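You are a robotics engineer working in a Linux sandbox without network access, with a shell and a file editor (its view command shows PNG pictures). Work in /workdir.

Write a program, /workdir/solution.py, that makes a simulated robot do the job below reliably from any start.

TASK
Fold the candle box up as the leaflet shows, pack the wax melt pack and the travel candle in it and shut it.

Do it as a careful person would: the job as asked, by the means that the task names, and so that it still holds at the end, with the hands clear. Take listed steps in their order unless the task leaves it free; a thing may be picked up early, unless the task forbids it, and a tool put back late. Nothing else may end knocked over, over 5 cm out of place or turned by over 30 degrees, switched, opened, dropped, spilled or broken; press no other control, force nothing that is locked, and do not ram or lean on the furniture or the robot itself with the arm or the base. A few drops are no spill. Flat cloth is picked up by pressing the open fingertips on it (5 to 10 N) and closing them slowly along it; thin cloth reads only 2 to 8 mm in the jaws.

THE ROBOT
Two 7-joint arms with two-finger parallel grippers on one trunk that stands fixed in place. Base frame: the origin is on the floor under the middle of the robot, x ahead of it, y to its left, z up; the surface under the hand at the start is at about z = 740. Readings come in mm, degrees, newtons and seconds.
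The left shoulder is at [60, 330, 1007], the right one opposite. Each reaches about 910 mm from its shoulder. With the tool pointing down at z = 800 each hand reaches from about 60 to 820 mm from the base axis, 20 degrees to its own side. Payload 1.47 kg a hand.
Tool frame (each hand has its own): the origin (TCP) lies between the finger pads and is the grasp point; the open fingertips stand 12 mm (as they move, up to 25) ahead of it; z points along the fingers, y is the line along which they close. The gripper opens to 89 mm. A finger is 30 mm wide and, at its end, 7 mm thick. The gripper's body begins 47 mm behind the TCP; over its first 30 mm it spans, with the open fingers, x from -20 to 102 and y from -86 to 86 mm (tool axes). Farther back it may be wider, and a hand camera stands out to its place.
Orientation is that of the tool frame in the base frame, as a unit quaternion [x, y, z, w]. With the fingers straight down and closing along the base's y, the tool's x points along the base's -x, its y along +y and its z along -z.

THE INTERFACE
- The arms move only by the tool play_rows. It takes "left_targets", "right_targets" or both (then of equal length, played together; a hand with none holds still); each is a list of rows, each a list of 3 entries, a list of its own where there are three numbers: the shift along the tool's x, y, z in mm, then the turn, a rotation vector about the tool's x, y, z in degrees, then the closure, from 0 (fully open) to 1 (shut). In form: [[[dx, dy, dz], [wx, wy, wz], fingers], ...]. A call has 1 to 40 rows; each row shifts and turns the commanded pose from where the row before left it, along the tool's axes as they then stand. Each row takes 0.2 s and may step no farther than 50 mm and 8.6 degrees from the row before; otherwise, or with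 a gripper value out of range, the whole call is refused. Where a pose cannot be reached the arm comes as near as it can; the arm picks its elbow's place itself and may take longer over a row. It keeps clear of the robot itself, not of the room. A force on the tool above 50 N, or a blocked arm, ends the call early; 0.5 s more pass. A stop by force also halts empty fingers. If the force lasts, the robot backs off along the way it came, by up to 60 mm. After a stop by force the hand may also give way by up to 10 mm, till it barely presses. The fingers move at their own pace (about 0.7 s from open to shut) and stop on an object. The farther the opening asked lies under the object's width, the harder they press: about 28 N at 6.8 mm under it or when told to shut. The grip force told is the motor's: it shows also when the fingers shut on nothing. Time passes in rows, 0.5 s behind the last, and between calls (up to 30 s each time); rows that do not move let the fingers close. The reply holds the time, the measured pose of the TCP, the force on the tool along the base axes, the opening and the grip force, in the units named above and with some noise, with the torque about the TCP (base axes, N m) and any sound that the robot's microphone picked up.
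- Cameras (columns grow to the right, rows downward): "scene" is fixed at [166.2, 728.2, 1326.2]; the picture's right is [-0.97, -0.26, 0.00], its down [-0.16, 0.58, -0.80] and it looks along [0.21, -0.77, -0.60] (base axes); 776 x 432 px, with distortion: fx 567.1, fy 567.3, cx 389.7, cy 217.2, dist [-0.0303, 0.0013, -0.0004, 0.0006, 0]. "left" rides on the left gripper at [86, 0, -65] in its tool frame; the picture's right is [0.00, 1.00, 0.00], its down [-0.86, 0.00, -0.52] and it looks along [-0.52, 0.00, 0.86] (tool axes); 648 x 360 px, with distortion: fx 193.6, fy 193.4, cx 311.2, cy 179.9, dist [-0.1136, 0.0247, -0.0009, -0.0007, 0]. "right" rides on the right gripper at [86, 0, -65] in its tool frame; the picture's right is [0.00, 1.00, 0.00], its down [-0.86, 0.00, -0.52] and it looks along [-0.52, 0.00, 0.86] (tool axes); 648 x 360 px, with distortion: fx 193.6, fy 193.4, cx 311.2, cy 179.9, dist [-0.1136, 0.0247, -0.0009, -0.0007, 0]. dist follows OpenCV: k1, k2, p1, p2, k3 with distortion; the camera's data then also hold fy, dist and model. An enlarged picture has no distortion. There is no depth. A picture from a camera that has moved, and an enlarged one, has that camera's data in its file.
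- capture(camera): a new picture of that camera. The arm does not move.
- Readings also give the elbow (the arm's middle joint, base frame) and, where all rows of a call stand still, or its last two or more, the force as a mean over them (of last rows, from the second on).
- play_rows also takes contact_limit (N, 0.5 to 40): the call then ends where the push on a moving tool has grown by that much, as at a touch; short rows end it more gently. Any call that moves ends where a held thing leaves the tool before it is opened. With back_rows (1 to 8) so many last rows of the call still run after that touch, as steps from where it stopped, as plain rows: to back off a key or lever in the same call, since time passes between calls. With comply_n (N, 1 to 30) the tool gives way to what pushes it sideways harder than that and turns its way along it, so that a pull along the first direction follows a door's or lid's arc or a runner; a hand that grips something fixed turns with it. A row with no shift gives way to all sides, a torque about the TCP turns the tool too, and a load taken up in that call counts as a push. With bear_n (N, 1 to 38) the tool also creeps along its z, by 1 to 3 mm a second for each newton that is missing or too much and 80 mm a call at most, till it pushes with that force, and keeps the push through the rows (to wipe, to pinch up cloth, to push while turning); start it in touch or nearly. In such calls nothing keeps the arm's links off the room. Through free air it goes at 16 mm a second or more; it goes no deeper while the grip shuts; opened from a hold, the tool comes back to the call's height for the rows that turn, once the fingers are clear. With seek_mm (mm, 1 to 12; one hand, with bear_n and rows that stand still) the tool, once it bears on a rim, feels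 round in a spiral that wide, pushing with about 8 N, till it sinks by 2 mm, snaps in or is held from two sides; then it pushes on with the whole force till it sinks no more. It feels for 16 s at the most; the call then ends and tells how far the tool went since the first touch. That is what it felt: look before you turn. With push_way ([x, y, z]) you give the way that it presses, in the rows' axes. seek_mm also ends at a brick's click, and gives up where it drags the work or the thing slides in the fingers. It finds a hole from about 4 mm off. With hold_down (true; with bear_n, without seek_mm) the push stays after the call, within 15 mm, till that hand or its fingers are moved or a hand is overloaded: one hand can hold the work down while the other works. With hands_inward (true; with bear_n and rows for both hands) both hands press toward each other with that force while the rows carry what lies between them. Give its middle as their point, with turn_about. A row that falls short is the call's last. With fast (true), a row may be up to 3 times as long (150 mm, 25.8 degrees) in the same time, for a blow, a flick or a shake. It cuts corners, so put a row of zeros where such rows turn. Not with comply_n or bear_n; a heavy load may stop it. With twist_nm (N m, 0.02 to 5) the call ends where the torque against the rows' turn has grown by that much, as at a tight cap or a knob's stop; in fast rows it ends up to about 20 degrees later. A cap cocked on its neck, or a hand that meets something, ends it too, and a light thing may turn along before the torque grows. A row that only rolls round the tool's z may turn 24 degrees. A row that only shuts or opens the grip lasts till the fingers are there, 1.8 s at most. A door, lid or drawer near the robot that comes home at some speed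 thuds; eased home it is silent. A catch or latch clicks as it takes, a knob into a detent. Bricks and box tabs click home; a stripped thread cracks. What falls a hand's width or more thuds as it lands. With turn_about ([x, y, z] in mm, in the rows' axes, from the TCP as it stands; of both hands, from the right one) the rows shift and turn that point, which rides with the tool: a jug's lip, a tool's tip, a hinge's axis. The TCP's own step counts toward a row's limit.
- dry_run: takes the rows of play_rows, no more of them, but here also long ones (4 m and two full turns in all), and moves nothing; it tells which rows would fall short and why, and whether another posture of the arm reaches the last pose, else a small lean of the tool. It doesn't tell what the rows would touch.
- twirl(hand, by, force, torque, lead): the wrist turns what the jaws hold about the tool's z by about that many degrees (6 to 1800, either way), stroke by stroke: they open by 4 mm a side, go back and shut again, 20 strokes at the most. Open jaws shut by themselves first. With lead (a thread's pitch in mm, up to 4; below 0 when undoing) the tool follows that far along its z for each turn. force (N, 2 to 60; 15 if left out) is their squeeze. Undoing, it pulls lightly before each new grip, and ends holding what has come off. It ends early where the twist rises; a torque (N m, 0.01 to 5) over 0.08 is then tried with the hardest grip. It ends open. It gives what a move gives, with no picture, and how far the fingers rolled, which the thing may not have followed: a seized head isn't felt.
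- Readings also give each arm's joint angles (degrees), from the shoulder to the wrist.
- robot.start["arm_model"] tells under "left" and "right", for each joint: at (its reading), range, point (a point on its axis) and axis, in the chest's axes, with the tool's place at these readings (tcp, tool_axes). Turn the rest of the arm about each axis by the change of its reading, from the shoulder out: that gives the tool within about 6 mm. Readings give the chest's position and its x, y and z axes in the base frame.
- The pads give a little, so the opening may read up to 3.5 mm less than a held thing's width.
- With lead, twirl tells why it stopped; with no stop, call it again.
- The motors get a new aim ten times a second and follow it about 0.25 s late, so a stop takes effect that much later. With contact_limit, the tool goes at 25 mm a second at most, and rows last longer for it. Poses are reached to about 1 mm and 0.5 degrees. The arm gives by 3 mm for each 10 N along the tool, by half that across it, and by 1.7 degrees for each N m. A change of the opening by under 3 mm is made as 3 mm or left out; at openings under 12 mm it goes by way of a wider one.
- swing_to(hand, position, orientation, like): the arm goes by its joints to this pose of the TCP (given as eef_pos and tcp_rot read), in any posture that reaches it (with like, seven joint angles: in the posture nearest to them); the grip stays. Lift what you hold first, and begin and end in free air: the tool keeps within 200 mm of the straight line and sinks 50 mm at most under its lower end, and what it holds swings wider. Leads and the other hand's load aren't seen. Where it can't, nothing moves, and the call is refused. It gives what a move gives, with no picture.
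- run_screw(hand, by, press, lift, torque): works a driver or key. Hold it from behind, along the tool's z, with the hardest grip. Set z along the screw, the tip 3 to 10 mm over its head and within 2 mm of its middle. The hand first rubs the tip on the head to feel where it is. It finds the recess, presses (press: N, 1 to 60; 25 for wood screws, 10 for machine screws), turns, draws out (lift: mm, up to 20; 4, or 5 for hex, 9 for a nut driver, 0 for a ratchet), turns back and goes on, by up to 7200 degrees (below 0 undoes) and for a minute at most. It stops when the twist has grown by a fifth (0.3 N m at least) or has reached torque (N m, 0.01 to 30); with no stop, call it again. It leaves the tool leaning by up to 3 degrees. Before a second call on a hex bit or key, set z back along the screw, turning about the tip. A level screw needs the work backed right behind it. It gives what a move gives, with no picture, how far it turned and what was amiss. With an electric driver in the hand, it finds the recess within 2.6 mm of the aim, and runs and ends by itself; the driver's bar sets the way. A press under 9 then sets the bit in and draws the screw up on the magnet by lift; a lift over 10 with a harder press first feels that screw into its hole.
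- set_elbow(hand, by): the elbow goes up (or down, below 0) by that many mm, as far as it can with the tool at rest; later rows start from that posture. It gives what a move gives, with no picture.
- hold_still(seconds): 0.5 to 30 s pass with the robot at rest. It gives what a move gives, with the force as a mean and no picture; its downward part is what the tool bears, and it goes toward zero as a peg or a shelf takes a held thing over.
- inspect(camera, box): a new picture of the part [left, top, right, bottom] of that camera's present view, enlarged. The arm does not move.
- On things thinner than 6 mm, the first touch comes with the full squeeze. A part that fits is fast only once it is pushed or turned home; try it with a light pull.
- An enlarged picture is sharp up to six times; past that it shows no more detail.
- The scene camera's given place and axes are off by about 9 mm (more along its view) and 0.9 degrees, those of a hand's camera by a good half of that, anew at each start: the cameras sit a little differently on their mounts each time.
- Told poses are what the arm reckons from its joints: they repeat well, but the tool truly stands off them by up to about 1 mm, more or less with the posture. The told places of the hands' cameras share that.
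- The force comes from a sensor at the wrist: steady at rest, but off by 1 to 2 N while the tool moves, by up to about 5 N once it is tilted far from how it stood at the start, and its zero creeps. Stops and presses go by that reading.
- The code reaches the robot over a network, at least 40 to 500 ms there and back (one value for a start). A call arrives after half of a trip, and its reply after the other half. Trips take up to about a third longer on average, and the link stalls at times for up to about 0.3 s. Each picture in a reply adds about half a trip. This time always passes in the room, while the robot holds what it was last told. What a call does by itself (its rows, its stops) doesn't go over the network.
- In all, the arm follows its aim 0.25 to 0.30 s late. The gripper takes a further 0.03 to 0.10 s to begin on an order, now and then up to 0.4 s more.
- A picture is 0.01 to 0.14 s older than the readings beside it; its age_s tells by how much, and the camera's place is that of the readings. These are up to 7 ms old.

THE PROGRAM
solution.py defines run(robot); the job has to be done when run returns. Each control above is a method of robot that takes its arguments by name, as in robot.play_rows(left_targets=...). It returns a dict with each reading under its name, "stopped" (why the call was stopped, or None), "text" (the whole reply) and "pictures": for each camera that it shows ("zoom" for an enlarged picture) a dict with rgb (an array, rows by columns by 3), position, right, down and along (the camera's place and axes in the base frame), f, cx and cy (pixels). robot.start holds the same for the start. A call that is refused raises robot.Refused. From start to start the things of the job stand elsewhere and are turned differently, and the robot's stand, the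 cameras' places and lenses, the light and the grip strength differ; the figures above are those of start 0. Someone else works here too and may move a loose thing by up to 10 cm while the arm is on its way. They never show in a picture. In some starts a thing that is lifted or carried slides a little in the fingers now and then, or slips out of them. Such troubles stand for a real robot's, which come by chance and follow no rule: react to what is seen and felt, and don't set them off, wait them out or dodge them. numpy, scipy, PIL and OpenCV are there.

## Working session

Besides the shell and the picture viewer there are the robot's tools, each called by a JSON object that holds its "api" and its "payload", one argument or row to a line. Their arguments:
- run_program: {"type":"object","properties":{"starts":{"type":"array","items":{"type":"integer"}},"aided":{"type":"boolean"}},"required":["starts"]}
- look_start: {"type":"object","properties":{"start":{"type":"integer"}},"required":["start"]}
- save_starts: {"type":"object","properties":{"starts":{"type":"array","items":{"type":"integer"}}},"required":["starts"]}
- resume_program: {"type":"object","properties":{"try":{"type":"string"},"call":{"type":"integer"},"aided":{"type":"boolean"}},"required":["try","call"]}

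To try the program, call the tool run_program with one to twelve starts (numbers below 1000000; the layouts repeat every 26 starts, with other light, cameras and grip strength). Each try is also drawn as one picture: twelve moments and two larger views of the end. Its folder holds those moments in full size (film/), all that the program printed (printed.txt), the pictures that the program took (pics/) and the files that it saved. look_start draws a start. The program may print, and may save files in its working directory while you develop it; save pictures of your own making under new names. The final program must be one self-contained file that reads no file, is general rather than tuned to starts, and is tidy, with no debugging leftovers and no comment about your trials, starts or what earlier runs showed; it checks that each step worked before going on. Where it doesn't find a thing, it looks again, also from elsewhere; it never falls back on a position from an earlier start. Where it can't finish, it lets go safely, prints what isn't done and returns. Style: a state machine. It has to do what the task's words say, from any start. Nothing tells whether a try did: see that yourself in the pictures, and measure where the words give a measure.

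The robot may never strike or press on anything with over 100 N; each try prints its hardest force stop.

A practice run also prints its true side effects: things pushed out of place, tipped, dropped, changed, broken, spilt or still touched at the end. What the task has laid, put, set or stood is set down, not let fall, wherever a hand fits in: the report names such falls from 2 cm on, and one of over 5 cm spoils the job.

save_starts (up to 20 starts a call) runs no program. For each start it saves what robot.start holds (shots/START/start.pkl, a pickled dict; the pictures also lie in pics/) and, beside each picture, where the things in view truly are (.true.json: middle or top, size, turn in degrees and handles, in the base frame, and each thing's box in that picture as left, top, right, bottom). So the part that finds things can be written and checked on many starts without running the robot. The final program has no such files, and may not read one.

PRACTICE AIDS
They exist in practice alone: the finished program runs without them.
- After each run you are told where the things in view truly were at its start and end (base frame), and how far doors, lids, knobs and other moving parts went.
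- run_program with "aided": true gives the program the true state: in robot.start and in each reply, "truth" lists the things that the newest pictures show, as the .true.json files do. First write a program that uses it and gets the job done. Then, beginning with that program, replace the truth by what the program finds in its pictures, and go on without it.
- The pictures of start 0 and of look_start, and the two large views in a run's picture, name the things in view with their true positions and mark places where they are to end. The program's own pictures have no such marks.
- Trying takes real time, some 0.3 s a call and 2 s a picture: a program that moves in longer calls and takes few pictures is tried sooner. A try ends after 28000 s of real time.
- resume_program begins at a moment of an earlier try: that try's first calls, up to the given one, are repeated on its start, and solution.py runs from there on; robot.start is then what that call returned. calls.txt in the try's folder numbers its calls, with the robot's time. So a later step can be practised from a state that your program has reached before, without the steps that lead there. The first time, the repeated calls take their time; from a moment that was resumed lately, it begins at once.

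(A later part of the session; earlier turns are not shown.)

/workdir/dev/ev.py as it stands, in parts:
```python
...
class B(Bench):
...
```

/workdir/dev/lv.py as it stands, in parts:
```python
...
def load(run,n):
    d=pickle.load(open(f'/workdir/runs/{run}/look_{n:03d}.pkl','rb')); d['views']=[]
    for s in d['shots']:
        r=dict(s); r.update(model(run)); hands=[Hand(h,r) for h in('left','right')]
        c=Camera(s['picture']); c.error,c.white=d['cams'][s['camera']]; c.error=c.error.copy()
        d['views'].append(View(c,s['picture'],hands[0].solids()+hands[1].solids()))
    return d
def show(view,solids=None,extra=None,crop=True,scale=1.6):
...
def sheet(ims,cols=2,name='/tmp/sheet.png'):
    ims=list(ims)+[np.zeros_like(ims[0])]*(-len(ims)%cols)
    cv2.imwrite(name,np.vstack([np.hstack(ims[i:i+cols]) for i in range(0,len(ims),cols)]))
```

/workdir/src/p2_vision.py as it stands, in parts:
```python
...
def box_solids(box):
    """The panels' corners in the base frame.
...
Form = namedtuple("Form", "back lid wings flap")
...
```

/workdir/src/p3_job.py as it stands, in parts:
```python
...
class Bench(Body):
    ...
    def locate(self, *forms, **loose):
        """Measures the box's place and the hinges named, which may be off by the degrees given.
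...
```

```bash
cd /workdir; OMP_NUM_THREADS=1 python dev/ev.py 054 2>&1 | cut -c1-190
```

```text
054 0 3 crease_near_side ok  [-0.7 -0.1 -0. ] 0.88 [215 240 186 214] [0.12, 0.17, 0.07] {'near': (0, 0)} 0.2s
054 0 4 crease_near_side ok  [-0.6  0.6 -0.1] 0.85 [180 210 119 140] [0.11, 0.18, 0.09]  0.1s
054 0 5 crease_near_side ok  [-0.9  0.2 -0.2] 0.73 [130 186  65  81] [0.11, 0.18, 0.1] {'rise': (9, 8)} 0.2s
054 0 6 fold_near_side ok  [-1.5 -0.7 -0.2] 0.82 [180 219 154 189] [0.15, 0.23, 0.09] {'near': (9, 11)} 0.2s
054 0 7 fold_near_side BAD [-0.2 -0.8 -0.2] 0.59 [ 41 140 148 178] [0.18, 0.13, 0.07]  0.1s
054 0 8 fold_near_side ok  [-0.1 -0.7 -0. ] 0.60 [ 42 140 145 170] [0.21, 0.14, 0.08]  0.1s
054 0 9 fold_near_side ok  [ 0.2 -0.3 -0.3] 0.61 [ 90 198 145 189] [0.2, 0.22, 0.09] {'near': (79, 74)} 0.2s
054 0 10 crease_far_side ok  [-1.5  0.8 -0.2] 0.79 [153 162 136 202] [0.28, 0.31, 0.12]  0.1s
054 0 11 crease_far_side BAD [-1.8  0.2 -0. ] 0.59 [173 191  37 166] [0.24, 0.19, 0.1]  0.1s
054 0 12 crease_far_side BAD [-1.3  0.1 -0.3] 0.59 [161 176  43 170] [0.24, 0.21, 0.1]  0.1s
054 0 13 crease_far_side BAD [-1.1  0.3 -0.2] 0.59 [135 146  57 178] [0.23, 0.22, 0.09]  0.1s
054 0 14 crease_far_side ok  [-1.7  0.3 -0.2] 0.77 [156 167 131 206] [0.26, 0.27, 0.11]  0.1s
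054 0 15 crease_far_side BAD [-1.   0.3  0.1] 0.59 [174 191  45 180] [0.22, 0.2, 0.1]  0.1s
054 0 16 crease_far_side BAD [-3.6  0.9  0.7] 0.59 [105 172  95 166] [0.31, 0.25, 0.15]  0.1s
054 0 17 crease_far_side BAD [-0.4  0.1  0.1] 0.58 [139 148  52 180] [0.23, 0.2, 0.08]  0.1s
054 16 3 crease_near_side ok  [ 0.2  2.1 -0.1] 0.86 [199 236 183 209] [0.14, 0.23, 0.07] {'near': (1, 0)} 0.2s
054 16 4 crease_near_side ok  [ 0.4  2.7 -0.2] 0.81 [164 205 106 127] [0.11, 0.2, 0.09]  0.1s
054 16 5 crease_near_side ok  [ 0.4  2.9 -0.4] 0.61 [102 187  59  77] [0.13, 0.27, 0.13] {'rise': (9, 8)} 0.2s
054 16 6 fold_near_side ok  [-0.2  0.7 -0.1] 0.84 [190 227 165 195] [0.14, 0.25, 0.09] {'near': (11, 12)} 0.2s
054 16 7 fold_near_side ok  [-1.4 -0.2 -0.1] 0.66 [145 174  90 183] [0.12, 0.15, 0.07]  0.1s
054 16 8 fold_near_side ok  [-0.1  0.2 -0.5] 0.77 [171 220 139 184] [0.14, 0.31, 0.09] {'near': (73, 73)} 0.1s
054 16 9 crease_far_side ok  [ 1.   1.9 -0.4] 0.90 [144 158 184 208] [0.19, 0.24, 0.09]  0.1s
054 16 10 crease_far_side ok  [ 0.7  1.8 -0.5] 0.81 [143 175 120 151] [0.18, 0.2, 0.1]  0.1s
054 16 11 crease_far_side BAD [ 0.9  1.  -0.8] 0.49 [ 50 159 101 148] [0.15, 0.19, 0.11]  0.1s
054 16 12 crease_far_side BAD [ 0.9  1.  -0.8] 0.51 [ 48 136  97 146] [0.16, 0.2, 0.11]  0.1s
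054 16 13 crease_far_side BAD [ 0.8  1.  -0.8] 0.51 [ 50 150 100 146] [0.16, 0.21, 0.11]  0.1s
054 16 14 crease_far_side ok  [ 1.6  2.2 -0.3] 0.88 [132 151 189 215] [0.2, 0.25, 0.09]  0.1s
054 16 15 crease_far_side ok  [ 1.1  1.1 -0.6] 0.82 [145 174 122 153] [0.17, 0.2, 0.1]  0.1s
054 16 16 crease_far_side BAD [ 1.   0.7 -1. ] 0.54 [ 51 145 107 146] [0.17, 0.19, 0.11]  0.1s
054 16 17 crease_far_side BAD [ 0.9  0.8 -0.9] 0.54 [ 52 154 109 144] [0.16, 0.19, 0.1]  0.1s
054 16 18 crease_far_side BAD [ 0.8  0.8 -0.9] 0.53 [ 48 151 106 141] [0.16, 0.19, 0.11]  0.1s
054 19 3 crease_near_side ok  [-0.3  0.6  0. ] 0.86 [184 216 184 213] [0.16, 0.17, 0.07] {'near': (-1, 0)} 0.1s
054 19 4 crease_near_side ok  [-0.2  1.1 -0.1] 0.79 [151 195  86 104] [0.15, 0.17, 0.09]  0.1s
054 19 5 crease_near_side ok  [-0.4  1.2  0.2] 0.72 [122 175  64  82] [0.17, 0.18, 0.1] {'rise': (8, 8)} 0.1s
054 19 6 fold_near_side ok  [-0.8  0.3  0. ] 0.84 [160 191 159 188] [0.17, 0.2, 0.08] {'near': (11, 11)} 0.2s
054 19 7 fold_near_side ok  [-1.4  0.3 -0.1] 0.78 [107 145 141 173] [0.18, 0.2, 0.08]  0.1s
054 19 8 fold_near_side ok  [-0.5  0.5  0.1] 0.81 [160 198 129 161] [0.18, 0.19, 0.09] {'near': (79, 76)} 0.1s
054 19 9 crease_far_side ok  [0.1 1.3 0.1] 0.87 [137 154 165 193] [0.24, 0.29, 0.09]  0.1s
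054 19 10 crease_far_side ok  [-0.4  0.8 -0.2] 0.89 [180 198 143 165] [0.13, 0.16, 0.07]  0.1s
054 19 11 crease_far_side ok  [-0.7  0.4  0.1] 0.70 [118 157 101 154] [0.12, 0.18, 0.07]  0.1s
054 19 12 crease_far_side ok  [-0.7  1.1 -0.1] 0.78 [159 172 171 251] [0.17, 0.24, 0.09]  0.1s
054 19 13 crease_far_side ok  [-0.1  1.   0.1] 0.70 [171 193  84 172] [0.17, 0.15, 0.08]  0.1s
054 19 14 crease_far_side ok  [-0.6  0.5  0.1] 0.79 [124 158 123 153] [0.11, 0.19, 0.06]  0.1s
054 19 15 fold_far_side ok  [-0.7  0.3 -0.1] 0.86 [160 189 175 199] [0.16, 0.22, 0.07] {'far': (12, 14)} 0.2s
054 19 16 fold_far_side ok  [-0.2  0.9 -0. ] 0.81 [118 144 117 145] [0.18, 0.18, 0.08]  0.1s
054 19 17 fold_far_side ok  [-0.5  0.4  0. ] 0.78 [110 169 180 204] [0.26, 0.23, 0.08] {'far': (78, 74)} 0.1s
054 19 18 fold_front_ears ok  [-0.7  1.1 -0.1] 0.83 [191 205 151 205] [0.22, 0.21, 0.07]  0.1s
054 19 19 fold_front_ears ok  [-0.5  1.  -0.1] 0.77 [179 200  85 142] [0.22, 0.21, 0.07]  0.1s
054 19 20 fold_back_ears ok  [-0.6  1.6  0. ] 0.81 [150 175 178 228] [0.2, 0.22, 0.07]  0.1s
054 19 21 fold_back_ears ok  [-0.5  1.5 -0.1] 0.74 [ 83 122 174 224] [0.16, 0.25, 0.06]  0.1s
054 19 22 fold_front_wall ok  [-1.4  1.2  0. ] 0.82 [175 223 167 195] [0.22, 0.22, 0.11]  0.1s
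054 19 23 fold_front_wall ok  [-1.1  1.4 -0.4] 0.72 [170 204  43  90] [0.22, 0.25, 0.13]  0.1s
054 19 24 fold_front_wall ok  [-0.2  0.1  0.2] 0.70 [ 78 134 148 187] [0.21, 0.27, 0.12]  0.2s
054 19 25 crease_lid BAD [-6.7  0.5 -1.9] 0.51 [119 264  88 144] [0.72, 0.31, 0.24]  0.2s
054 19 26 crease_lid BAD [-6.4  0.3 -1.8] 0.51 [111 252  83 130] [0.88, 0.38, 0.29]  0.2s
054 19 27 crease_lid BAD [-6.6  0.5 -1.9] 0.51 [100 226  81 127] [0.95, 0.45, 0.32]  0.2s
054 19 28 crease_lid BAD [-6.8  1.1 -1.9] 0.50 [120 269  85 140] [0.76, 0.34, 0.25]  0.2s
054 19 29 crease_lid BAD [-6.2  0.6 -1.8] 0.49 [109 253  81 132] [0.84, 0.37, 0.28]  0.2s
054 19 30 crease_lid BAD [-6.6  0.3 -1.9] 0.51 [ 98 224  78 122] [0.89, 0.44, 0.29]  0.2s
054 2 3 crease_near_side ok  [-0.1  0.9 -0.1] 0.86 [195 219 138 167] [0.15, 0.24, 0.08] {'near': (0, 0)} 0.2s
054 2 4 crease_near_side ok  [-0.1  0.5 -0.1] 0.81 [159 187  69  93] [0.11, 0.24, 0.07]  0.1s
054 2 5 crease_near_side ok  [ 0.2 -0.7 -0.3] 0.69 [116 185  44  46] [0.16, 0.5, 0.1] {'rise': (12, 12)} 0.1s
054 2 6 fold_near_side BAD [-2.5 -0.3 -0.9] 0.39 [ 99 206  51 179] [0.21, 0.36, 0.13] {'near': (9, 12)} 0.2s
054 2 7 fold_near_side BAD [-1.7 -1.5 -0.2] 0.49 [104 196  86 194] [0.24, 0.33, 0.13] {'near': (9, 12)} 0.2s
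054 2 8 fold_near_side BAD [-1.5 -0.2 -0.4] 0.57 [116 198 114 208] [0.22, 0.24, 0.11] {'near': (9, 12)} 0.2s
054 2 9 fold_near_side BAD [-2.5 -0.  -0.7] 0.43 [100 208  67 183] [0.2, 0.38, 0.12] {'near': (8, 12)} 0.2s
054 2 10 fold_near_side BAD [-1.9 -0.4 -0.6] 0.47 [104 202  87 201] [0.23, 0.33, 0.13] {'near': (8, 12)} 0.2s
054 2 11 fold_near_side BAD [-1.3 -0.4 -0.2] 0.59 [126 194 111 207] [0.22, 0.26, 0.12] {'near': (9, 12)} 0.2s
054 20 3 crease_near_side ok  [0.9 0.4 0.4] 0.89 [191 217 196 216] [0.15, 0.18, 0.07] {'near': (1, 0)} 0.1s
054 20 4 crease_near_side ok  [1.1 0.2 0.3] 0.75 [165 190  49  95] [0.12, 0.22, 0.07]  0.1s
054 20 5 crease_near_side ok  [ 0.6 -0.3  0.4] 0.71 [117 180  57  66] [0.13, 0.31, 0.1] {'rise': (9, 8)} 0.2s
054 20 6 fold_near_side ok  [0.9 0.5 0.5] 0.90 [176 197 178 197] [0.12, 0.19, 0.07] {'near': (12, 11)} 0.1s
054 20 7 fold_near_side ok  [1.  0.8 0.2] 0.72 [ 90 172 161 175] [0.16, 0.14, 0.08]  0.1s
054 20 8 fold_near_side ok  [1.2 0.7 0.4] 0.86 [187 212 167 201] [0.13, 0.2, 0.07] {'near': (73, 72)} 0.1s
054 5 3 crease_near_side ok  [ 0.8 -0.  -0.2] 0.87 [214 237 168 203] [0.15, 0.18, 0.07] {'near': (-1, 0)} 0.2s
054 5 4 crease_near_side ok  [ 0.8 -0.1 -0. ] 0.83 [181 208  92 122] [0.16, 0.21, 0.09]  0.1s
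054 5 5 crease_near_side ok  [ 0.3  0.6 -0.2] 0.66 [129 184  42  75] [0.19, 0.25, 0.11] {'rise': (11, 9)} 0.2s
054 5 6 fold_near_side BAD [-0.4  0.2 -0.5] 0.58 [147 228  92 182] [0.21, 0.29, 0.1] {'near': (14, 11)} 0.2s
054 5 7 fold_near_side ok  [ 0.2 -0.6 -0.3] 0.69 [184 235 105 186] [0.17, 0.18, 0.1] {'near': (16, 11)} 0.2s
054 5 8 fold_near_side ok  [ 0.2 -0.7  0. ] 0.66 [107 194 128 163] [0.12, 0.11, 0.07]  0.2s
054 5 9 fold_near_side ok  [ 0.5 -0.3 -0.4] 0.78 [179 226 114 150] [0.2, 0.23, 0.09] {'near': (74, 73)} 0.2s
054 5 10 crease_far_side ok  [ 1.1  0.5 -0.4] 0.75 [111 153 157 203] [0.24, 0.3, 0.1]  0.1s
054 5 11 crease_far_side ok  [0.8 1.  0. ] 0.76 [162 186 121 186] [0.15, 0.19, 0.08]  0.1s
054 5 12 crease_far_side BAD [ 0.7  0.4 -0.3] 0.58 [107 171  98 183] [0.15, 0.24, 0.09]  0.1s
054 5 13 crease_far_side BAD [ 0.7  0.3 -0.3] 0.58 [108 169  83 163] [0.15, 0.23, 0.09]  0.1s
054 5 14 crease_far_side BAD [ 0.6  0.5 -0.3] 0.57 [110 174  90 176] [0.14, 0.23, 0.09]  0.1s
054 5 15 crease_far_side ok  [ 1.   1.2 -0.2] 0.87 [144 160 199 233] [0.2, 0.33, 0.09]  0.1s
054 5 16 crease_far_side ok  [ 0.7  0.9 -0. ] 0.78 [165 185 105 162] [0.16, 0.2, 0.09]  0.1s
054 5 17 crease_far_side ok  [ 0.9  0.2 -0.1] 0.62 [106 170 108 173] [0.14, 0.23, 0.08]  0.1s
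054 5 18 fold_far_side ok  [ 0.6  0.9 -0.1] 0.84 [116 145 174 199] [0.16, 0.23, 0.08] {'far': (12, 14)} 0.2s
054 5 19 fold_far_side ok  [0.6 1.6 0. ] 0.77 [113 153 116 146] [0.17, 0.15, 0.07]  0.1s
054 5 20 fold_far_side ok  [-0.6  1.2 -0.1] 0.81 [ 93 114 166 206] [0.23, 0.25, 0.08] {'far': (82, 77)} 0.2s
054 5 21 fold_front_ears ok  [-0.7  1.7 -0.2] 0.83 [170 193 162 208] [0.23, 0.23, 0.07]  0.1s
054 5 22 fold_front_ears ok  [-0.   1.8 -0.1] 0.76 [170 190  81 139] [0.24, 0.23, 0.07]  0.1s
054 5 23 fold_back_ears ok  [-0.2  2.1 -0.2] 0.82 [143 167 183 231] [0.19, 0.26, 0.07]  0.1s
054 5 24 fold_back_ears ok  [-0.3  1.1  0. ] 0.75 [ 97 136 175 229] [0.16, 0.25, 0.06]  0.1s
054 5 25 fold_front_wall ok  [-1.5  2.4 -0.2] 0.74 [151 215 145 185] [0.23, 0.29, 0.12]  0.2s
054 5 26 fold_front_wall ok  [-1.   3.6 -0.1] 0.68 [159 195  23  73] [0.13, 0.3, 0.08]  0.1s
054 5 27 fold_front_wall BAD [2.  2.4 0.5] 0.48 [ 90 215 100 183] [0.41, 0.36, 0.16]  0.2s
054 5 28 fold_front_wall BAD [1.5 1.7 0.5] 0.50 [ 89 195  97 176] [0.43, 0.37, 0.16]  0.2s
054 5 29 fold_front_wall BAD [1.2 1.3 0.3] 0.54 [ 92 175  92 166] [0.49, 0.43, 0.18]  0.2s
crease_near_side   18 mean [ 0.1  0.7 -0. ] sd [0.6 1.  0.2] agree 0.79 min 0.61
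fold_near_side     23 mean [-0.6 -0.1 -0.2] sd [1.1 0.6 0.3] agree 0.67 min 0.39
crease_far_side    32 mean [ 0.   0.8 -0.3] sd [1.2 0.5 0.4] agree 0.68 min 0.49
fold_far_side      6 mean [-0.1  0.9 -0. ] sd [0.5 0.5 0. ] agree 0.81 min 0.77
fold_front_ears    4 mean [-0.5  1.4 -0.1] sd [0.3 0.3 0.1] agree 0.80 min 0.76
fold_back_ears     4 mean [-0.4  1.6 -0.1] sd [0.2 0.4 0.1] agree 0.78 min 0.74
fold_front_wall    8 mean [-0.1  1.8  0.1] sd [1.3 1.  0.3] agree 0.65 min 0.48
crease_lid         6 mean [-6.5  0.6 -1.9] sd [0.2 0.2 0.1] agree 0.51 min 0.49
```

```bash
cd /workdir; cat > /tmp/v.py <<'E'
import sys; sys.path.insert(0,'/workdir/dev')
from ev import *
ims=[]
for a in sys.argv[1:]:
    run,n=a.split(':'); d=load(run,int(n)); b=B(d)
    try: b.locate(*[Form(*f) for f in d.get('forms',())],**(d['loose'] or {}))
    except Failed: pass
    for v in d['views']: ims.append(show(v,box_solids(b.last.box)))
    print(a,{k:round(v) for k,v in b.last.box.items() if abs(v)>1},'\n   true',d['true'] and {k:round(v) for k,v in d['true'].items() if abs(v)>1})
sheet(ims)
E
cp /tmp/v.py dev/v.py; python dev/v.py 054_start0:7 054_start0:11 054_start16:11
```

```text
054_start0:7 {'near': 11, 'x': 325, 'y': 139, 'yaw': 189} 
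   true {'near': 11, 'near wing': 2, 'far': 1, 'x': 325, 'y': 138, 'yaw': -171}
054_start0:11 {'near': 80, 'x': 337, 'y': 102, 'yaw': 180} 
   true {'near': 82, 'near wing': 1, 'far': 1, 'x': 335, 'y': 102, 'yaw': -180}
054_start16:11 {'near': 75, 'x': 438, 'y': 56, 'yaw': 179} 
   true {'near': 75, 'near wing': 2, 'x': 439, 'y': 57, 'yaw': -180}
```

View /tmp/sheet.png

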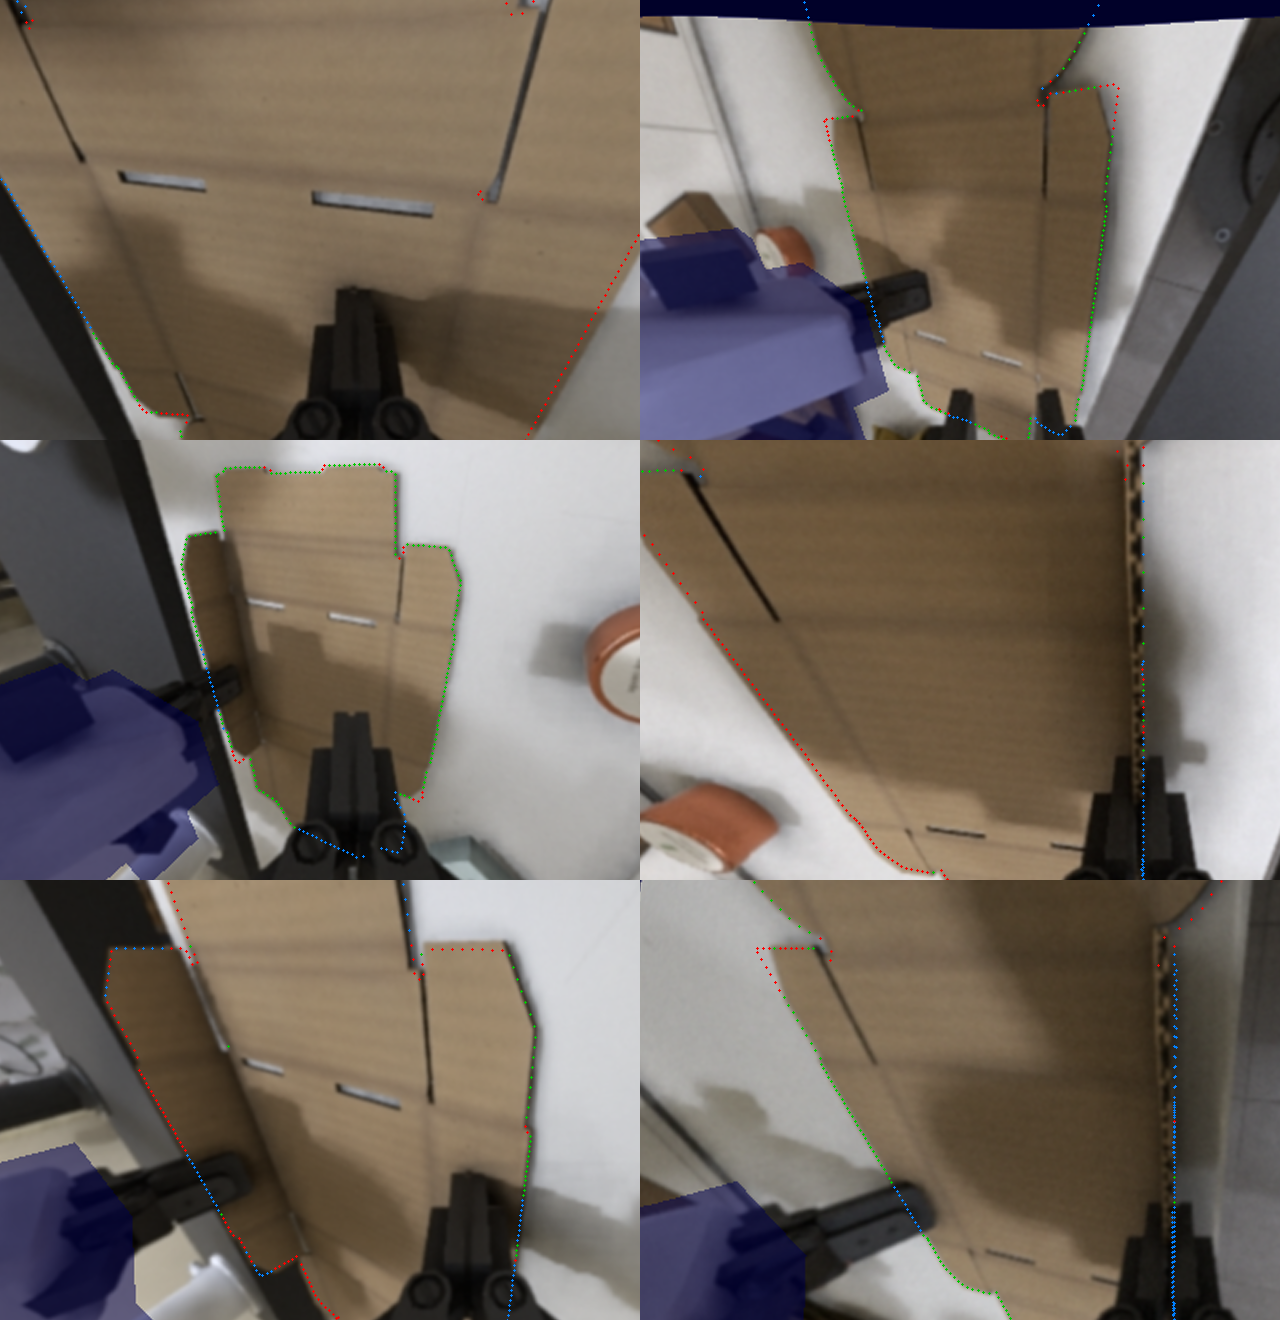

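```bash
cd /workdir; python dev/v.py 054_start2:6 054_start2:5 054_start5:6; cat runs/054_start2/log.txt | cut -c1-200 | head -34; echo; tail -22 runs/054_start20/log.txt | cut -c1-200
```

```text
054_start2:6 {'near': 9, 'x': 405, 'y': 36, 'yaw': 15} 
   true {'front': 1, 'back': 2, 'lid': 2, 'near': 12, 'near wing': 1, 'far': 1, 'x': 403, 'y': 36, 'yaw': 16}
054_start2:5 {'rise': 12, 'x': 405, 'y': 40, 'yaw': 15} 
   true {'front': 2, 'back': 2, 'lid': 2, 'near wing': 1, 'far': 1, 'rise': 12, 'x': 405, 'y': 40, 'yaw': 16}
054_start5:6 {'near': 14, 'x': 420, 'y': 142, 'yaw': 209} 
   true {'front': 2, 'near': 11, 'near wing': 2, 'far': 1, 'x': 419, 'y': 142, 'yaw': -150}
wall clock 07:30:14
== survey #0 t0 real0
#1 t5 L884 FK 
#4 t8 L884 FK 
calib True [0.1 0.7 0.1] 
[1.4 2.2 -10.2 0.2 0.1 -0.3] [-1.6 -1.3 -0.1 0.6 0.3 -0 ]
== crease_near_side #6 t8 real17
#7 t11 L928 KF 
 loc3 0.86 [-0.1 0.9 -0.1] near -0/-0
#10 t13 L930 F 
#11 t16 L930 Fbear F[-7.3 7.2 -24.9]@[87 46 2] 
 loc4 0.81 [-0.1 0.5 -0.1] 
#14 t18 L951 K F[-7.4 5.7 -24.8]@[88 45 2] 
#15 t19 L952 K F[-7.4 5.9 -24.9]@[88 45 2] 
#16 t20 L952 K F[-7.4 5.6 -24.8]@[88 45 2] 
#17 t21 L952 K F[-7.5 5.8 -24.9]@[88 45 2] 
#18 t22 L952 K F[-7.3 5.7 -24.8]@[88 45 2] K[0.4 -0.6 -2.1]@[-81 45 3] 
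#19 t23 L953 K F[-7.4 5.7 -24.8]@[88 45 2] K[6.3 1 -0.1]@[-72 45 3] w71.3 
#20 t24 L953 K F[-7.5 5.6 -25.1]@[88 45 2] K[7.6 0.6 -0.1]@[-72 45 3] w71.3 
#21 t27 L954 K F[-7.7 5.7 -25.2]@[88 45 2] K[7.4 -0.5 -2.5]@[-39 45 105] w71.3 LS=34 RS=7 BW=9 LW=6 LID=2 FW=2 box[11 0 39 0 34] 
#22 t29 L955 wait F[-7.5 5.5 -24.9]@[88 45 2] K[6.9 -0.6 -2.4]@[-39 45 105] w71.3 box[11 0 39 0 34] 
#23 t31 L956 K F[-6.9 5.3 -24.1]@[88 45 2] LS=12 BW=2 LW=1 RS=1 box[1 0 15 0 12] 
 loc5 0.69 [0.2 -0.7 -0.3] rise 12/12
#26 t33 L937 F box[3 -3 6 1 3] 
== fold_near_side #26 t33 real194
#27 t40 L1022 Fswing box[3 -3 6 1 3] 
#28 t41 L1022 KF rq[109 -16 -48 151 -67 35 -170] box[3 -3 6 1 3] 
#31 t42 L1023 KF rq[114 -27 -48 149 -64 49 -176] box[3 -3 6 1 3] 
#34 t44 L1023 KF rq[129 -43 -53 144 -68 69 -176] box[3 -3 6 1 3] 
#37 t45 L1023 KF rq[140 -56 -52 138 -70 88 -175] box[3 -3 6 1 3] 
FAILED the box was not to be made out
#38 t46 L835 K box[3 -3 6 1 3] 
#39 t47 L835 F rq[140 -55 -52 138 -70 88 -175] box[3 -3 6 1 3] 
== fold_near_side #39 t47 real241

#40 t72 L1029 F K[-3.5 -3.7 -29.6]@[-35 6 3] box[-4 -3 0 -1 0] 
#41 t74 L1030 KF rq[61 -4 -4 148 -58 28 -169] box[-3 -2 1 -1 0] 
 loc8 0.86 [1.2 0.7 0.4] near 73/72
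== crease_far_side #43 t74 real161
#44 swing_to REFUSED swing_to was refused: it found no way there; nothing moved
FAILED swing_to was refused: it found no way there; nothing moved
#44 t76 L833 K 
#45 t78 L834 K 
#46 t79 L835 K 
#47 t80 L833 F rq[61 -4 -4 148 -58 28 -169] 
#48 t82 L834 F rq[64 -13 -2 150 -48 35 -175] 
#49 t83 L835 F rq[91 -19 -26 147 -51 45 -175] 
== crease_far_side #49 t83 real174
#50 swing_to REFUSED swing_to was refused: it found no way there; nothing moved
FAILED swing_to was refused: it found no way there; nothing moved
#50 t85 L833 K 
#51 t86 L834 K 
#52 t87 L835 K 
#53 t89 L833 F rq[90 -18 -26 147 -51 45 -175] 
#54 t90 L834 F rq[98 -26 -28 146 -50 56 -175] 
#55 t92 L835 F rq[98 -26 -28 146 -50 56 -175] 
end real187 07:33:21 edge 296.0 14.0 {'LS': 71.9, 'RS': 1.3, 'BW': 1.3, 'FW': 1.8, 'LW': 2.7}
```

View /tmp/sheet.png

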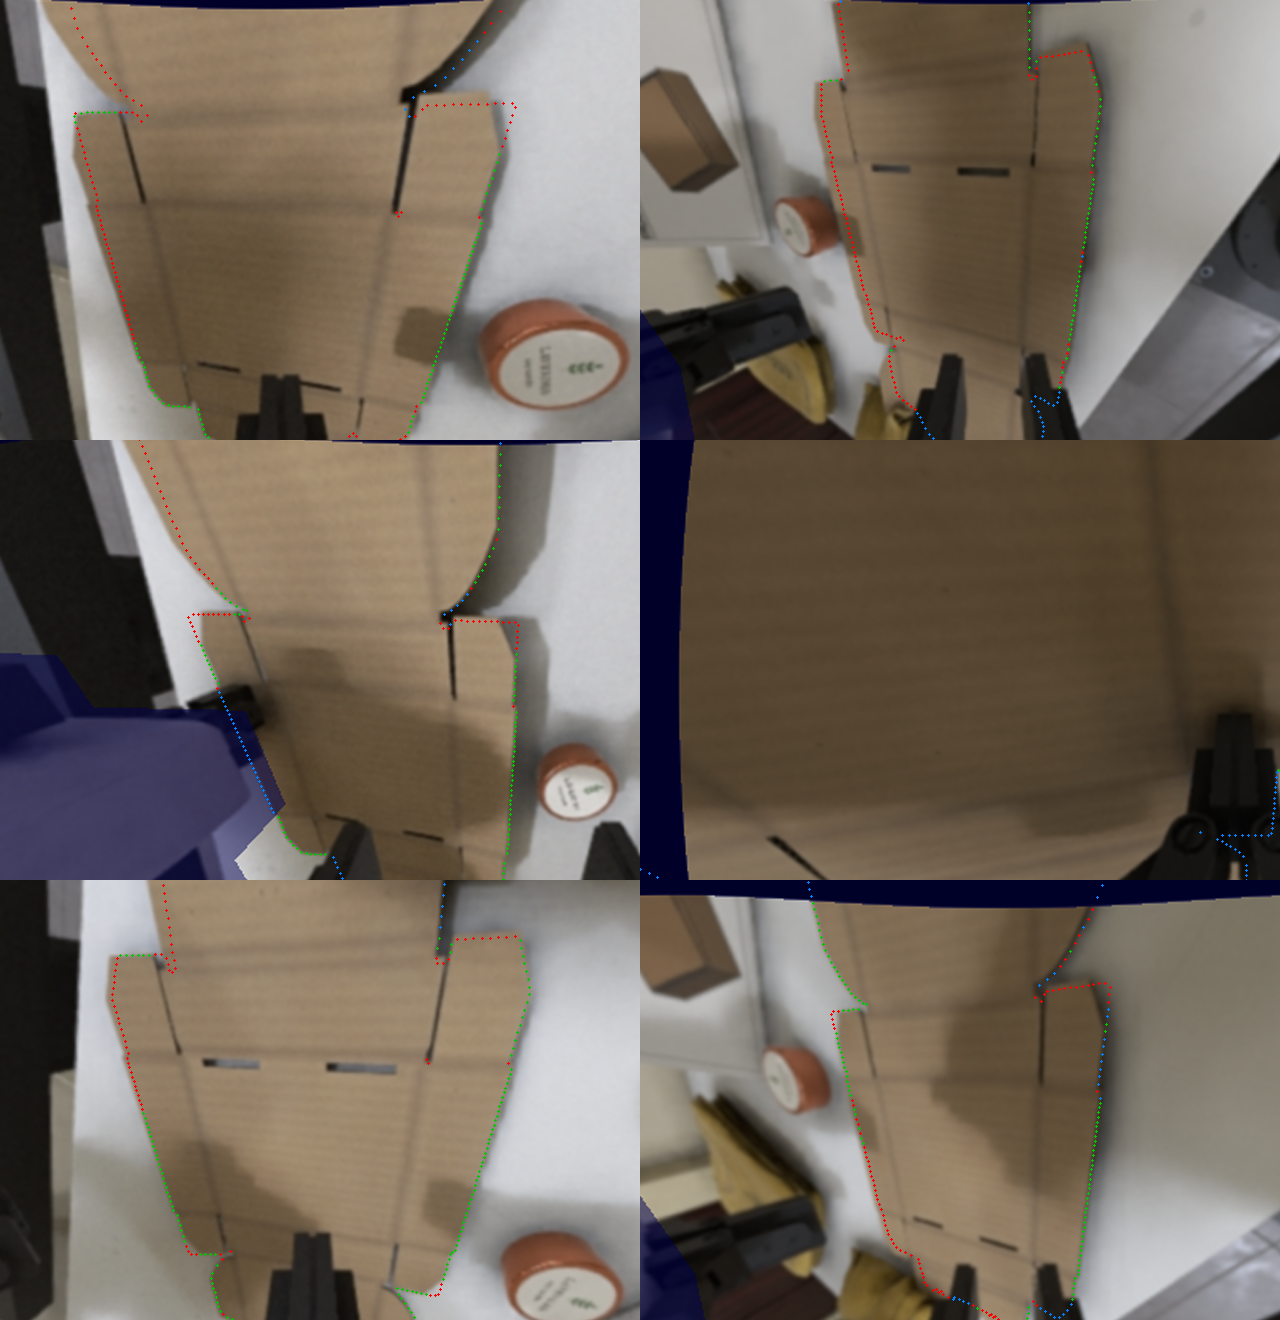

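```bash
cd /workdir; awk '/== fold_front_wall/,0' runs/054_start19/log.txt | cut -c1-220 | head -40; echo; awk '/== fold_front_wall/,0' runs/054_start5/log.txt | cut -c1-220 | head -32; echo; awk '/== fold_front_wall/,/== crease_lid/' runs/053*/log.txt | cut -c1-220; awk '/== crease_far_side/,/FAILED/' runs/054_start19/log.txt | cut -c1-220 | head -20
```

```text
== fold_front_wall #128 t239 real564
#129 t243 L1094 Fswing 
#130 t247 L1094 Kswing 
#131 t248 L1094 FK 
 loc22 0.82 [-1.4 1.2 0 ] 
#134 t250 L1096 K 
#135 t251 L1097 K w2.9 RS=90 
 loc23 0.72 [-1.1 1.4 -0.4] 
#138 t253 L1104 K w2.9 RS=69 box[5 -1 34 1 21] 
#139 t254 L1106 F w2.9 box[5 -1 34 1 21] 
#140 t256 L1107 F w2.9 box[5 -1 34 1 21] 
#141 t259 L1108 FK F[-0.6 2 0.6]@[20 -143 5] K[-1.6 -4.6 -12.1]@[69 13 9] w3.2 RS=90 IW=7 WT=9 FW=14 
#142 t263 L1110 F K[-0.5 -3.4 -12.1]@[68 12 9] w3.2 IW=6 WT=7 LFE=88 FW=86 RFE=89 
#143 t268 L1111 F F[-0.9 3.4 -5.4]@[-34 -37 50] K[0.2 -3.1 -10.7]@[68 12 8] w3.2 IW=57 WT=26 LFE=97 FW=92 RFE=108 
#144 t272 L1113 F F[-4.9 5.5 -30.4]@[-37 -25 31] K[0.8 -2.4 -9.5]@[68 12 7] w3.2 IW=96 LFE=93 WT=20 LS=78 RFE=104 
#145 t275 L1116 F F[-1.6 -13 -19.2]@[-37 -36 22] K[2.9 4 -6.2]@[67 9 7] w3.2 LFE=89 IW=108 WT=32 FW=88 LS=82 RFE=89 box[-2 -4 1 1 0] 
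#146 t277 L1118 F F[-0.2 -9.9 -15.6]@[-37 -40 14] K[3 5.7 -5 ]@[67 9 8] w3.2 IW=112 WT=43 LS=84 box[-2 -5 1 1 0] 
#147 t280 L1119 Fbear F[-1.4 -9.3 -0.4]@[-33 -54 6] K[1.4 9 -4.5]@[69 7 7] w3.6 IW=122 WT=56 FW=91 LS=87 box[0 -10 1 3 0] 
#148 t283 L1120 Fbear F[-8.5 -11.4 -26.7]@[-34 -55 2] K[2.7 5.7 -6.8]@[69 6 8] w3.6 IW=118 WT=61 box[0 -10 0 3 0] 
#149 t286 L1121 K F[-8.7 -8.2 -32 ]@[-35 -56 2] box[0 -11 0 3 0] 
 loc24 0.70 [-0.2 0.1 0.2] 
#152 t290 L1127 Kswing F[-7.6 4.1 -34.5]@[-38 -49 2] IW=115 box[11 -22 0 -16 0] 
#153 t290 L1127 K F[-7.9 5 -35.7]@[-38 -49 2] box[11 -22 0 -16 0] 
#154 t292 L1128 K F[-8.2 4.9 -36.2]@[-38 -49 2] box[11 -22 0 -16 0] 
#155 t295 L1131 Kbear F[-7.7 4.8 -35.5]@[-38 -49 2] K[8.7 -5.9 -18.4]@[45 -61 26] RS=87 box[11 -22 0 -16 0] 
#156 t297 L1131 Kbear F[-7.5 5.1 -35.6]@[-38 -49 2] K[14.7 -9.4 -31.8]@[39 -62 17] IW=117 WT=59 box[11 -22 0 -16 0] 
#157 t299 L1133 K F[-7.6 4.8 -35.4]@[-38 -49 2] box[11 -22 0 -16 0] 
#158 t301 L1134 F LS=75 LFE=83 RS=76 IW=69 RFE=83 FW=52 WT=34 box[6 -37 1 -14 0] 
#159 t302 L1135 FK box[6 -37 1 -14 0] 
== crease_lid #159 t302 real757
#160 t308 L1175 Kswing box[6 -37 1 -14 0] 
#161 t309 L1175 K box[6 -37 1 -14 0] 
#162 t311 L1176 Fswing box[6 -37 1 -14 0] 
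#163 t313 L1176 F box[6 -37 1 -14 0] 
#166 t314 L1177 FK box[6 -37 1 -14 0] 
#169 t316 L1177 FK box[6 -37 1 -14 0] 
#172 t317 L1177 FK box[6 -37 1 -14 0] 
FAILED the box was not to be made out
#173 t318 L835 F box[6 -37 1 -14 0] 
#174 t319 L835 K box[6 -37 1 -14 0] 

== fold_front_wall #134 t244 real1042
#135 t248 L1094 Fswing box[2 1 1 -1 1] 
#136 t251 L1094 FK box[2 1 1 -1 1] 
 loc25 0.74 [-1.5 2.4 -0.2] 
#139 t254 L1096 K box[2 -2 1 0 1] 
#140 t255 L1097 K w2.8 RS=90 box[0 -2 1 0 0] 
 loc26 0.68 [-1 3.6 -0.1] 
#143 t257 L1104 K w2.8 RS=69 box[6 -4 33 0 21] 
#144 t259 L1106 F w2.8 box[5 -4 34 0 21] 
#145 t261 L1107 F w2.8 box[5 -4 34 0 21] 
#146 t264 L1108 FK F[-0.1 2.4 0.6]@[20 -144 6] K[-4.4 -5.3 -17 ]@[69 9 9] w3.1 RS=90 IW=7 WT=9 FW=16 box[0 -3 1 0 0] 
#147 t268 L1110 F K[-2.6 -3.3 -15.7]@[68 9 9] w3.1 IW=5 WT=6 LFE=89 FW=89 RFE=90 LS=76 box[-1 -4 0 -1 0] 
#148 t273 L1111 F F[-0.9 3.2 -4.8]@[-33 -36 49] K[-2.5 -3.9 -16.6]@[68 8 9] w3.1 IW=46 WT=38 LFE=99 FW=92 RFE=108 box[-1 -4 0 -1 0] 
#149 t277 L1113 F F[-4.2 4.4 -18.9]@[-35 -27 27] K[-2.3 -3.4 -16.6]@[68 8 9] w3.1 IW=95 LFE=94 WT=26 LS=80 RFE=104 box[-1 -4 0 -1 0] 
#150 t280 L1116 F F[-2.1 -9.2 -10.9]@[-35 -38 19] K[1.4 0.7 -12.8]@[67 7 9] w3.1 LFE=89 IW=107 WT=38 FW=88 LS=83 RFE=89 box[-2 -7 0 0 0] 
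#151 t282 L1118 F F[-0.8 -6.5 -8.8]@[-35 -41 11] K[1.8 1.4 -12 ]@[67 6 9] w3.1 IW=112 WT=47 LS=85 box[-2 -7 0 1 0] 
#152 t285 L1119 Fbear F[-3.7 -10.2 -1.2]@[-31 -56 7] K[2.3 6.6 -9.9]@[68 2 8] w3.7 IW=122 WT=57 FW=91 LS=87 box[0 -13 0 2 0] 
#153 t288 L1120 Fbear F[-11.6 -13 -28.8]@[-33 -57 3] K[3.3 7.7 -8.9]@[68 2 9] w3.7 IW=117 WT=62 box[0 -14 0 2 0] 
#154 t290 L1121 K RBE=80 LS=80 RS=76 LFE=84 IW=72 FW=55 WT=33 RFE=84 box[-1 -41 1 5 0] stopped in row 1 (left hand): the force on the tool passed its limit at 50 N (the readings are from after the stop); the commanded
FAILED stopped in row 1 (left hand): the force on the tool passed its limit at 50 N (the readings are from after the stop); the commanded pose is now the measured one
#155 t291 L833 F LS=77 RS=74 LFE=83 IW=68 FW=52 box[-1 -41 1 5 0] 
#156 t293 L834 F box[-1 -41 1 5 0] 
#157 t294 L835 F box[-1 -41 1 5 0] 
#158 t296 L833 K box[-1 -41 1 5 0] 
#159 t297 L834 K box[-1 -41 1 5 0] 
#160 t299 L835 K box[-1 -41 1 5 0] 
== fold_front_wall #160 t299 real1221
#161 t301 L1094 Fswing box[-1 -41 1 5 0] 
#162 t302 L1094 FK box[-1 -41 1 5 0] 
#165 t304 L1095 FK box[-1 -41 1 5 0] 
#168 t306 L1095 FK box[-1 -41 1 5 0] 
#171 t307 L1095 FK box[-1 -41 1 5 0] 

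== fold_front_wall #105 t252 real731
#106 t255 L1057 FK 
 shadow18 [-0.3 1.2 0.1] 
#109 t260 L1059 K 
#110 t261 L1060 K K[-0.7 -0.2 -3 ]@[68 10 10] w2.8 RS=90 
 shadow19 [-0.6 1.8 0.2] 
#113 t264 L1067 K w2.8 RS=69 box[6 0 33 0 21] 
#114 t266 L1069 F w2.8 box[6 0 33 0 21] 
#115 t268 L1070 F w2.8 box[6 0 33 0 21] 
#116 t271 L1071 FK F[0.3 2.7 0.2]@[20 -145 5] K[-4.8 -7.7 -18.3]@[68 10 9] w3.1 RS=90 IW=7 WT=8 FW=12 box[0 2 1 -1 0] 
#117 t275 L1073 F K[-2.8 -4.4 -15.3]@[67 10 9] w3.1 LFE=88 FW=85 RFE=89 box[-1 2 0 -1 0] 
#118 t281 L1074 F F[-1.2 2.8 -5.9]@[-33 -36 49] K[-1.5 -3.5 -13.7]@[67 10 9] w3.1 IW=42 WT=39 LFE=99 FW=92 RFE=106 box[-2 1 0 -1 0] 
#119 t286 L1076 F F[-0.7 -0.7 -14.5]@[-34 -24 28] K[-0.8 -3.1 -12.5]@[67 9 9] w3.1 IW=95 LFE=93 WT=26 LS=80 RFE=100 box[-2 1 0 -1 0] 
#120 t289 L1079 F F[0.2 -10.3 -9.1]@[-33 -38 19] K[0.1 1.7 -10.9]@[67 6 8] w3.1 LFE=89 IW=108 WT=38 FW=88 LS=83 RFE=89 box[-1 -5 0 1 0] 
#121 t291 L1081 F F[0.2 -7.1 -7.8]@[-32 -42 12] K[0.3 2.1 -10.6]@[67 6 8] w3.1 IW=113 WT=48 LS=85 box[-1 -5 0 1 0] 
#122 t294 L1082 Fbear F[-0.8 -10.7 -1.7]@[-30 -53 8] K[1.2 6.6 -7.7]@[67 3 8] w3.5 IW=122 WT=57 FW=91 LS=87 box[-1 -9 1 2 0] 
#123 t297 L1083 Fbear F[-6 -10.8 -30.2]@[-31 -54 2] K[2.2 7.4 -6.2]@[67 3 8] w3.5 IW=117 WT=62 box[-1 -10 0 2 0] 
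#124 t301 L1084 K F[-6.4 -9.5 -31 ]@[-32 -54 2] box[-1 -10 1 2 0] 
 shadow20 unsure
#127 t306 L1090 Kswing F[-6.6 -8.7 -30.5]@[-33 -43 2] 
#128 t308 L1090 K F[-6.4 -8.3 -30.5]@[-33 -43 2] 
#129 t309 L1091 K F[-6.7 -7.7 -31.1]@[-33 -43 2] 
#130 t312 L1094 Kbear F[-6.2 -7.6 -30.5]@[-33 -44 2] K[-4.8 -5.1 -19.6]@[52 -61 45] IW=113 WT=66 box[0 -2 1 0 0] 
#131 t315 L1094 Kbear F[-5.9 -7.2 -30.4]@[-34 -43 2] K[-9.5 -8.8 -33.4]@[52 -61 43] IW=96 FW=89 WT=83 LS=88 box[0 -2 1 0 0] heard: click, click
#132 t317 L1096 K F[-6.6 -6.7 -31.5]@[-34 -44 2] box[0 -2 0 0 0] 
#133 t320 L1097 F F[-0.4 -0.6 -2.8]@[-34 -44 3] box[0 -2 0 0 0] 
#134 t322 L1098 FK box[0 -5 1 0 0] 
== crease_lid #134 t322 real1060
== crease_far_side #40 t64 real140
#41 t67 L974 Kswing 
#42 t68 L974 FK 
 loc9 0.87 [0.1 1.3 0.1] 
#45 t70 L976 K 
#46 t71 L977 K w2.9 RS=81 
#47 t75 L979 FK w2.9 box[-1 -2 1 0 0] 
 loc10 0.89 [-0.4 0.8 -0.2] 
#50 t77 L983 F w2.9 
#51 t80 L983 Fbear F[-6.9 3.9 -21.6]@[-86 -24 3] w2.9 
 loc11 0.70 [-0.7 0.4 0.1] 
#54 t83 L988 K F[-5.3 4 -22.5]@[-86 -24 5] K[-2.3 -1.2 1.1]@[31 11 104] w3.2 LS=34 BW=3 LID=10 box[-14 0 46 0 38] right hand out of reach, approached as far as the arm can: row 14 (row 14: the arm would meet the other ar
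FAILED a pose was out of reach
== crease_far_side #59 t91 real212
#60 t93 L974 FK box[-15 -2 1 0 0] 
 loc12 0.78 [-0.7 1.1 -0.1] 
#63 t95 L976 K box[1 -2 1 0 0] 
#64 t96 L977 K w2.9 RS=80 
#65 t100 L979 FK w2.9 
 loc13 0.70 [-0.1 1 0.1] 
```

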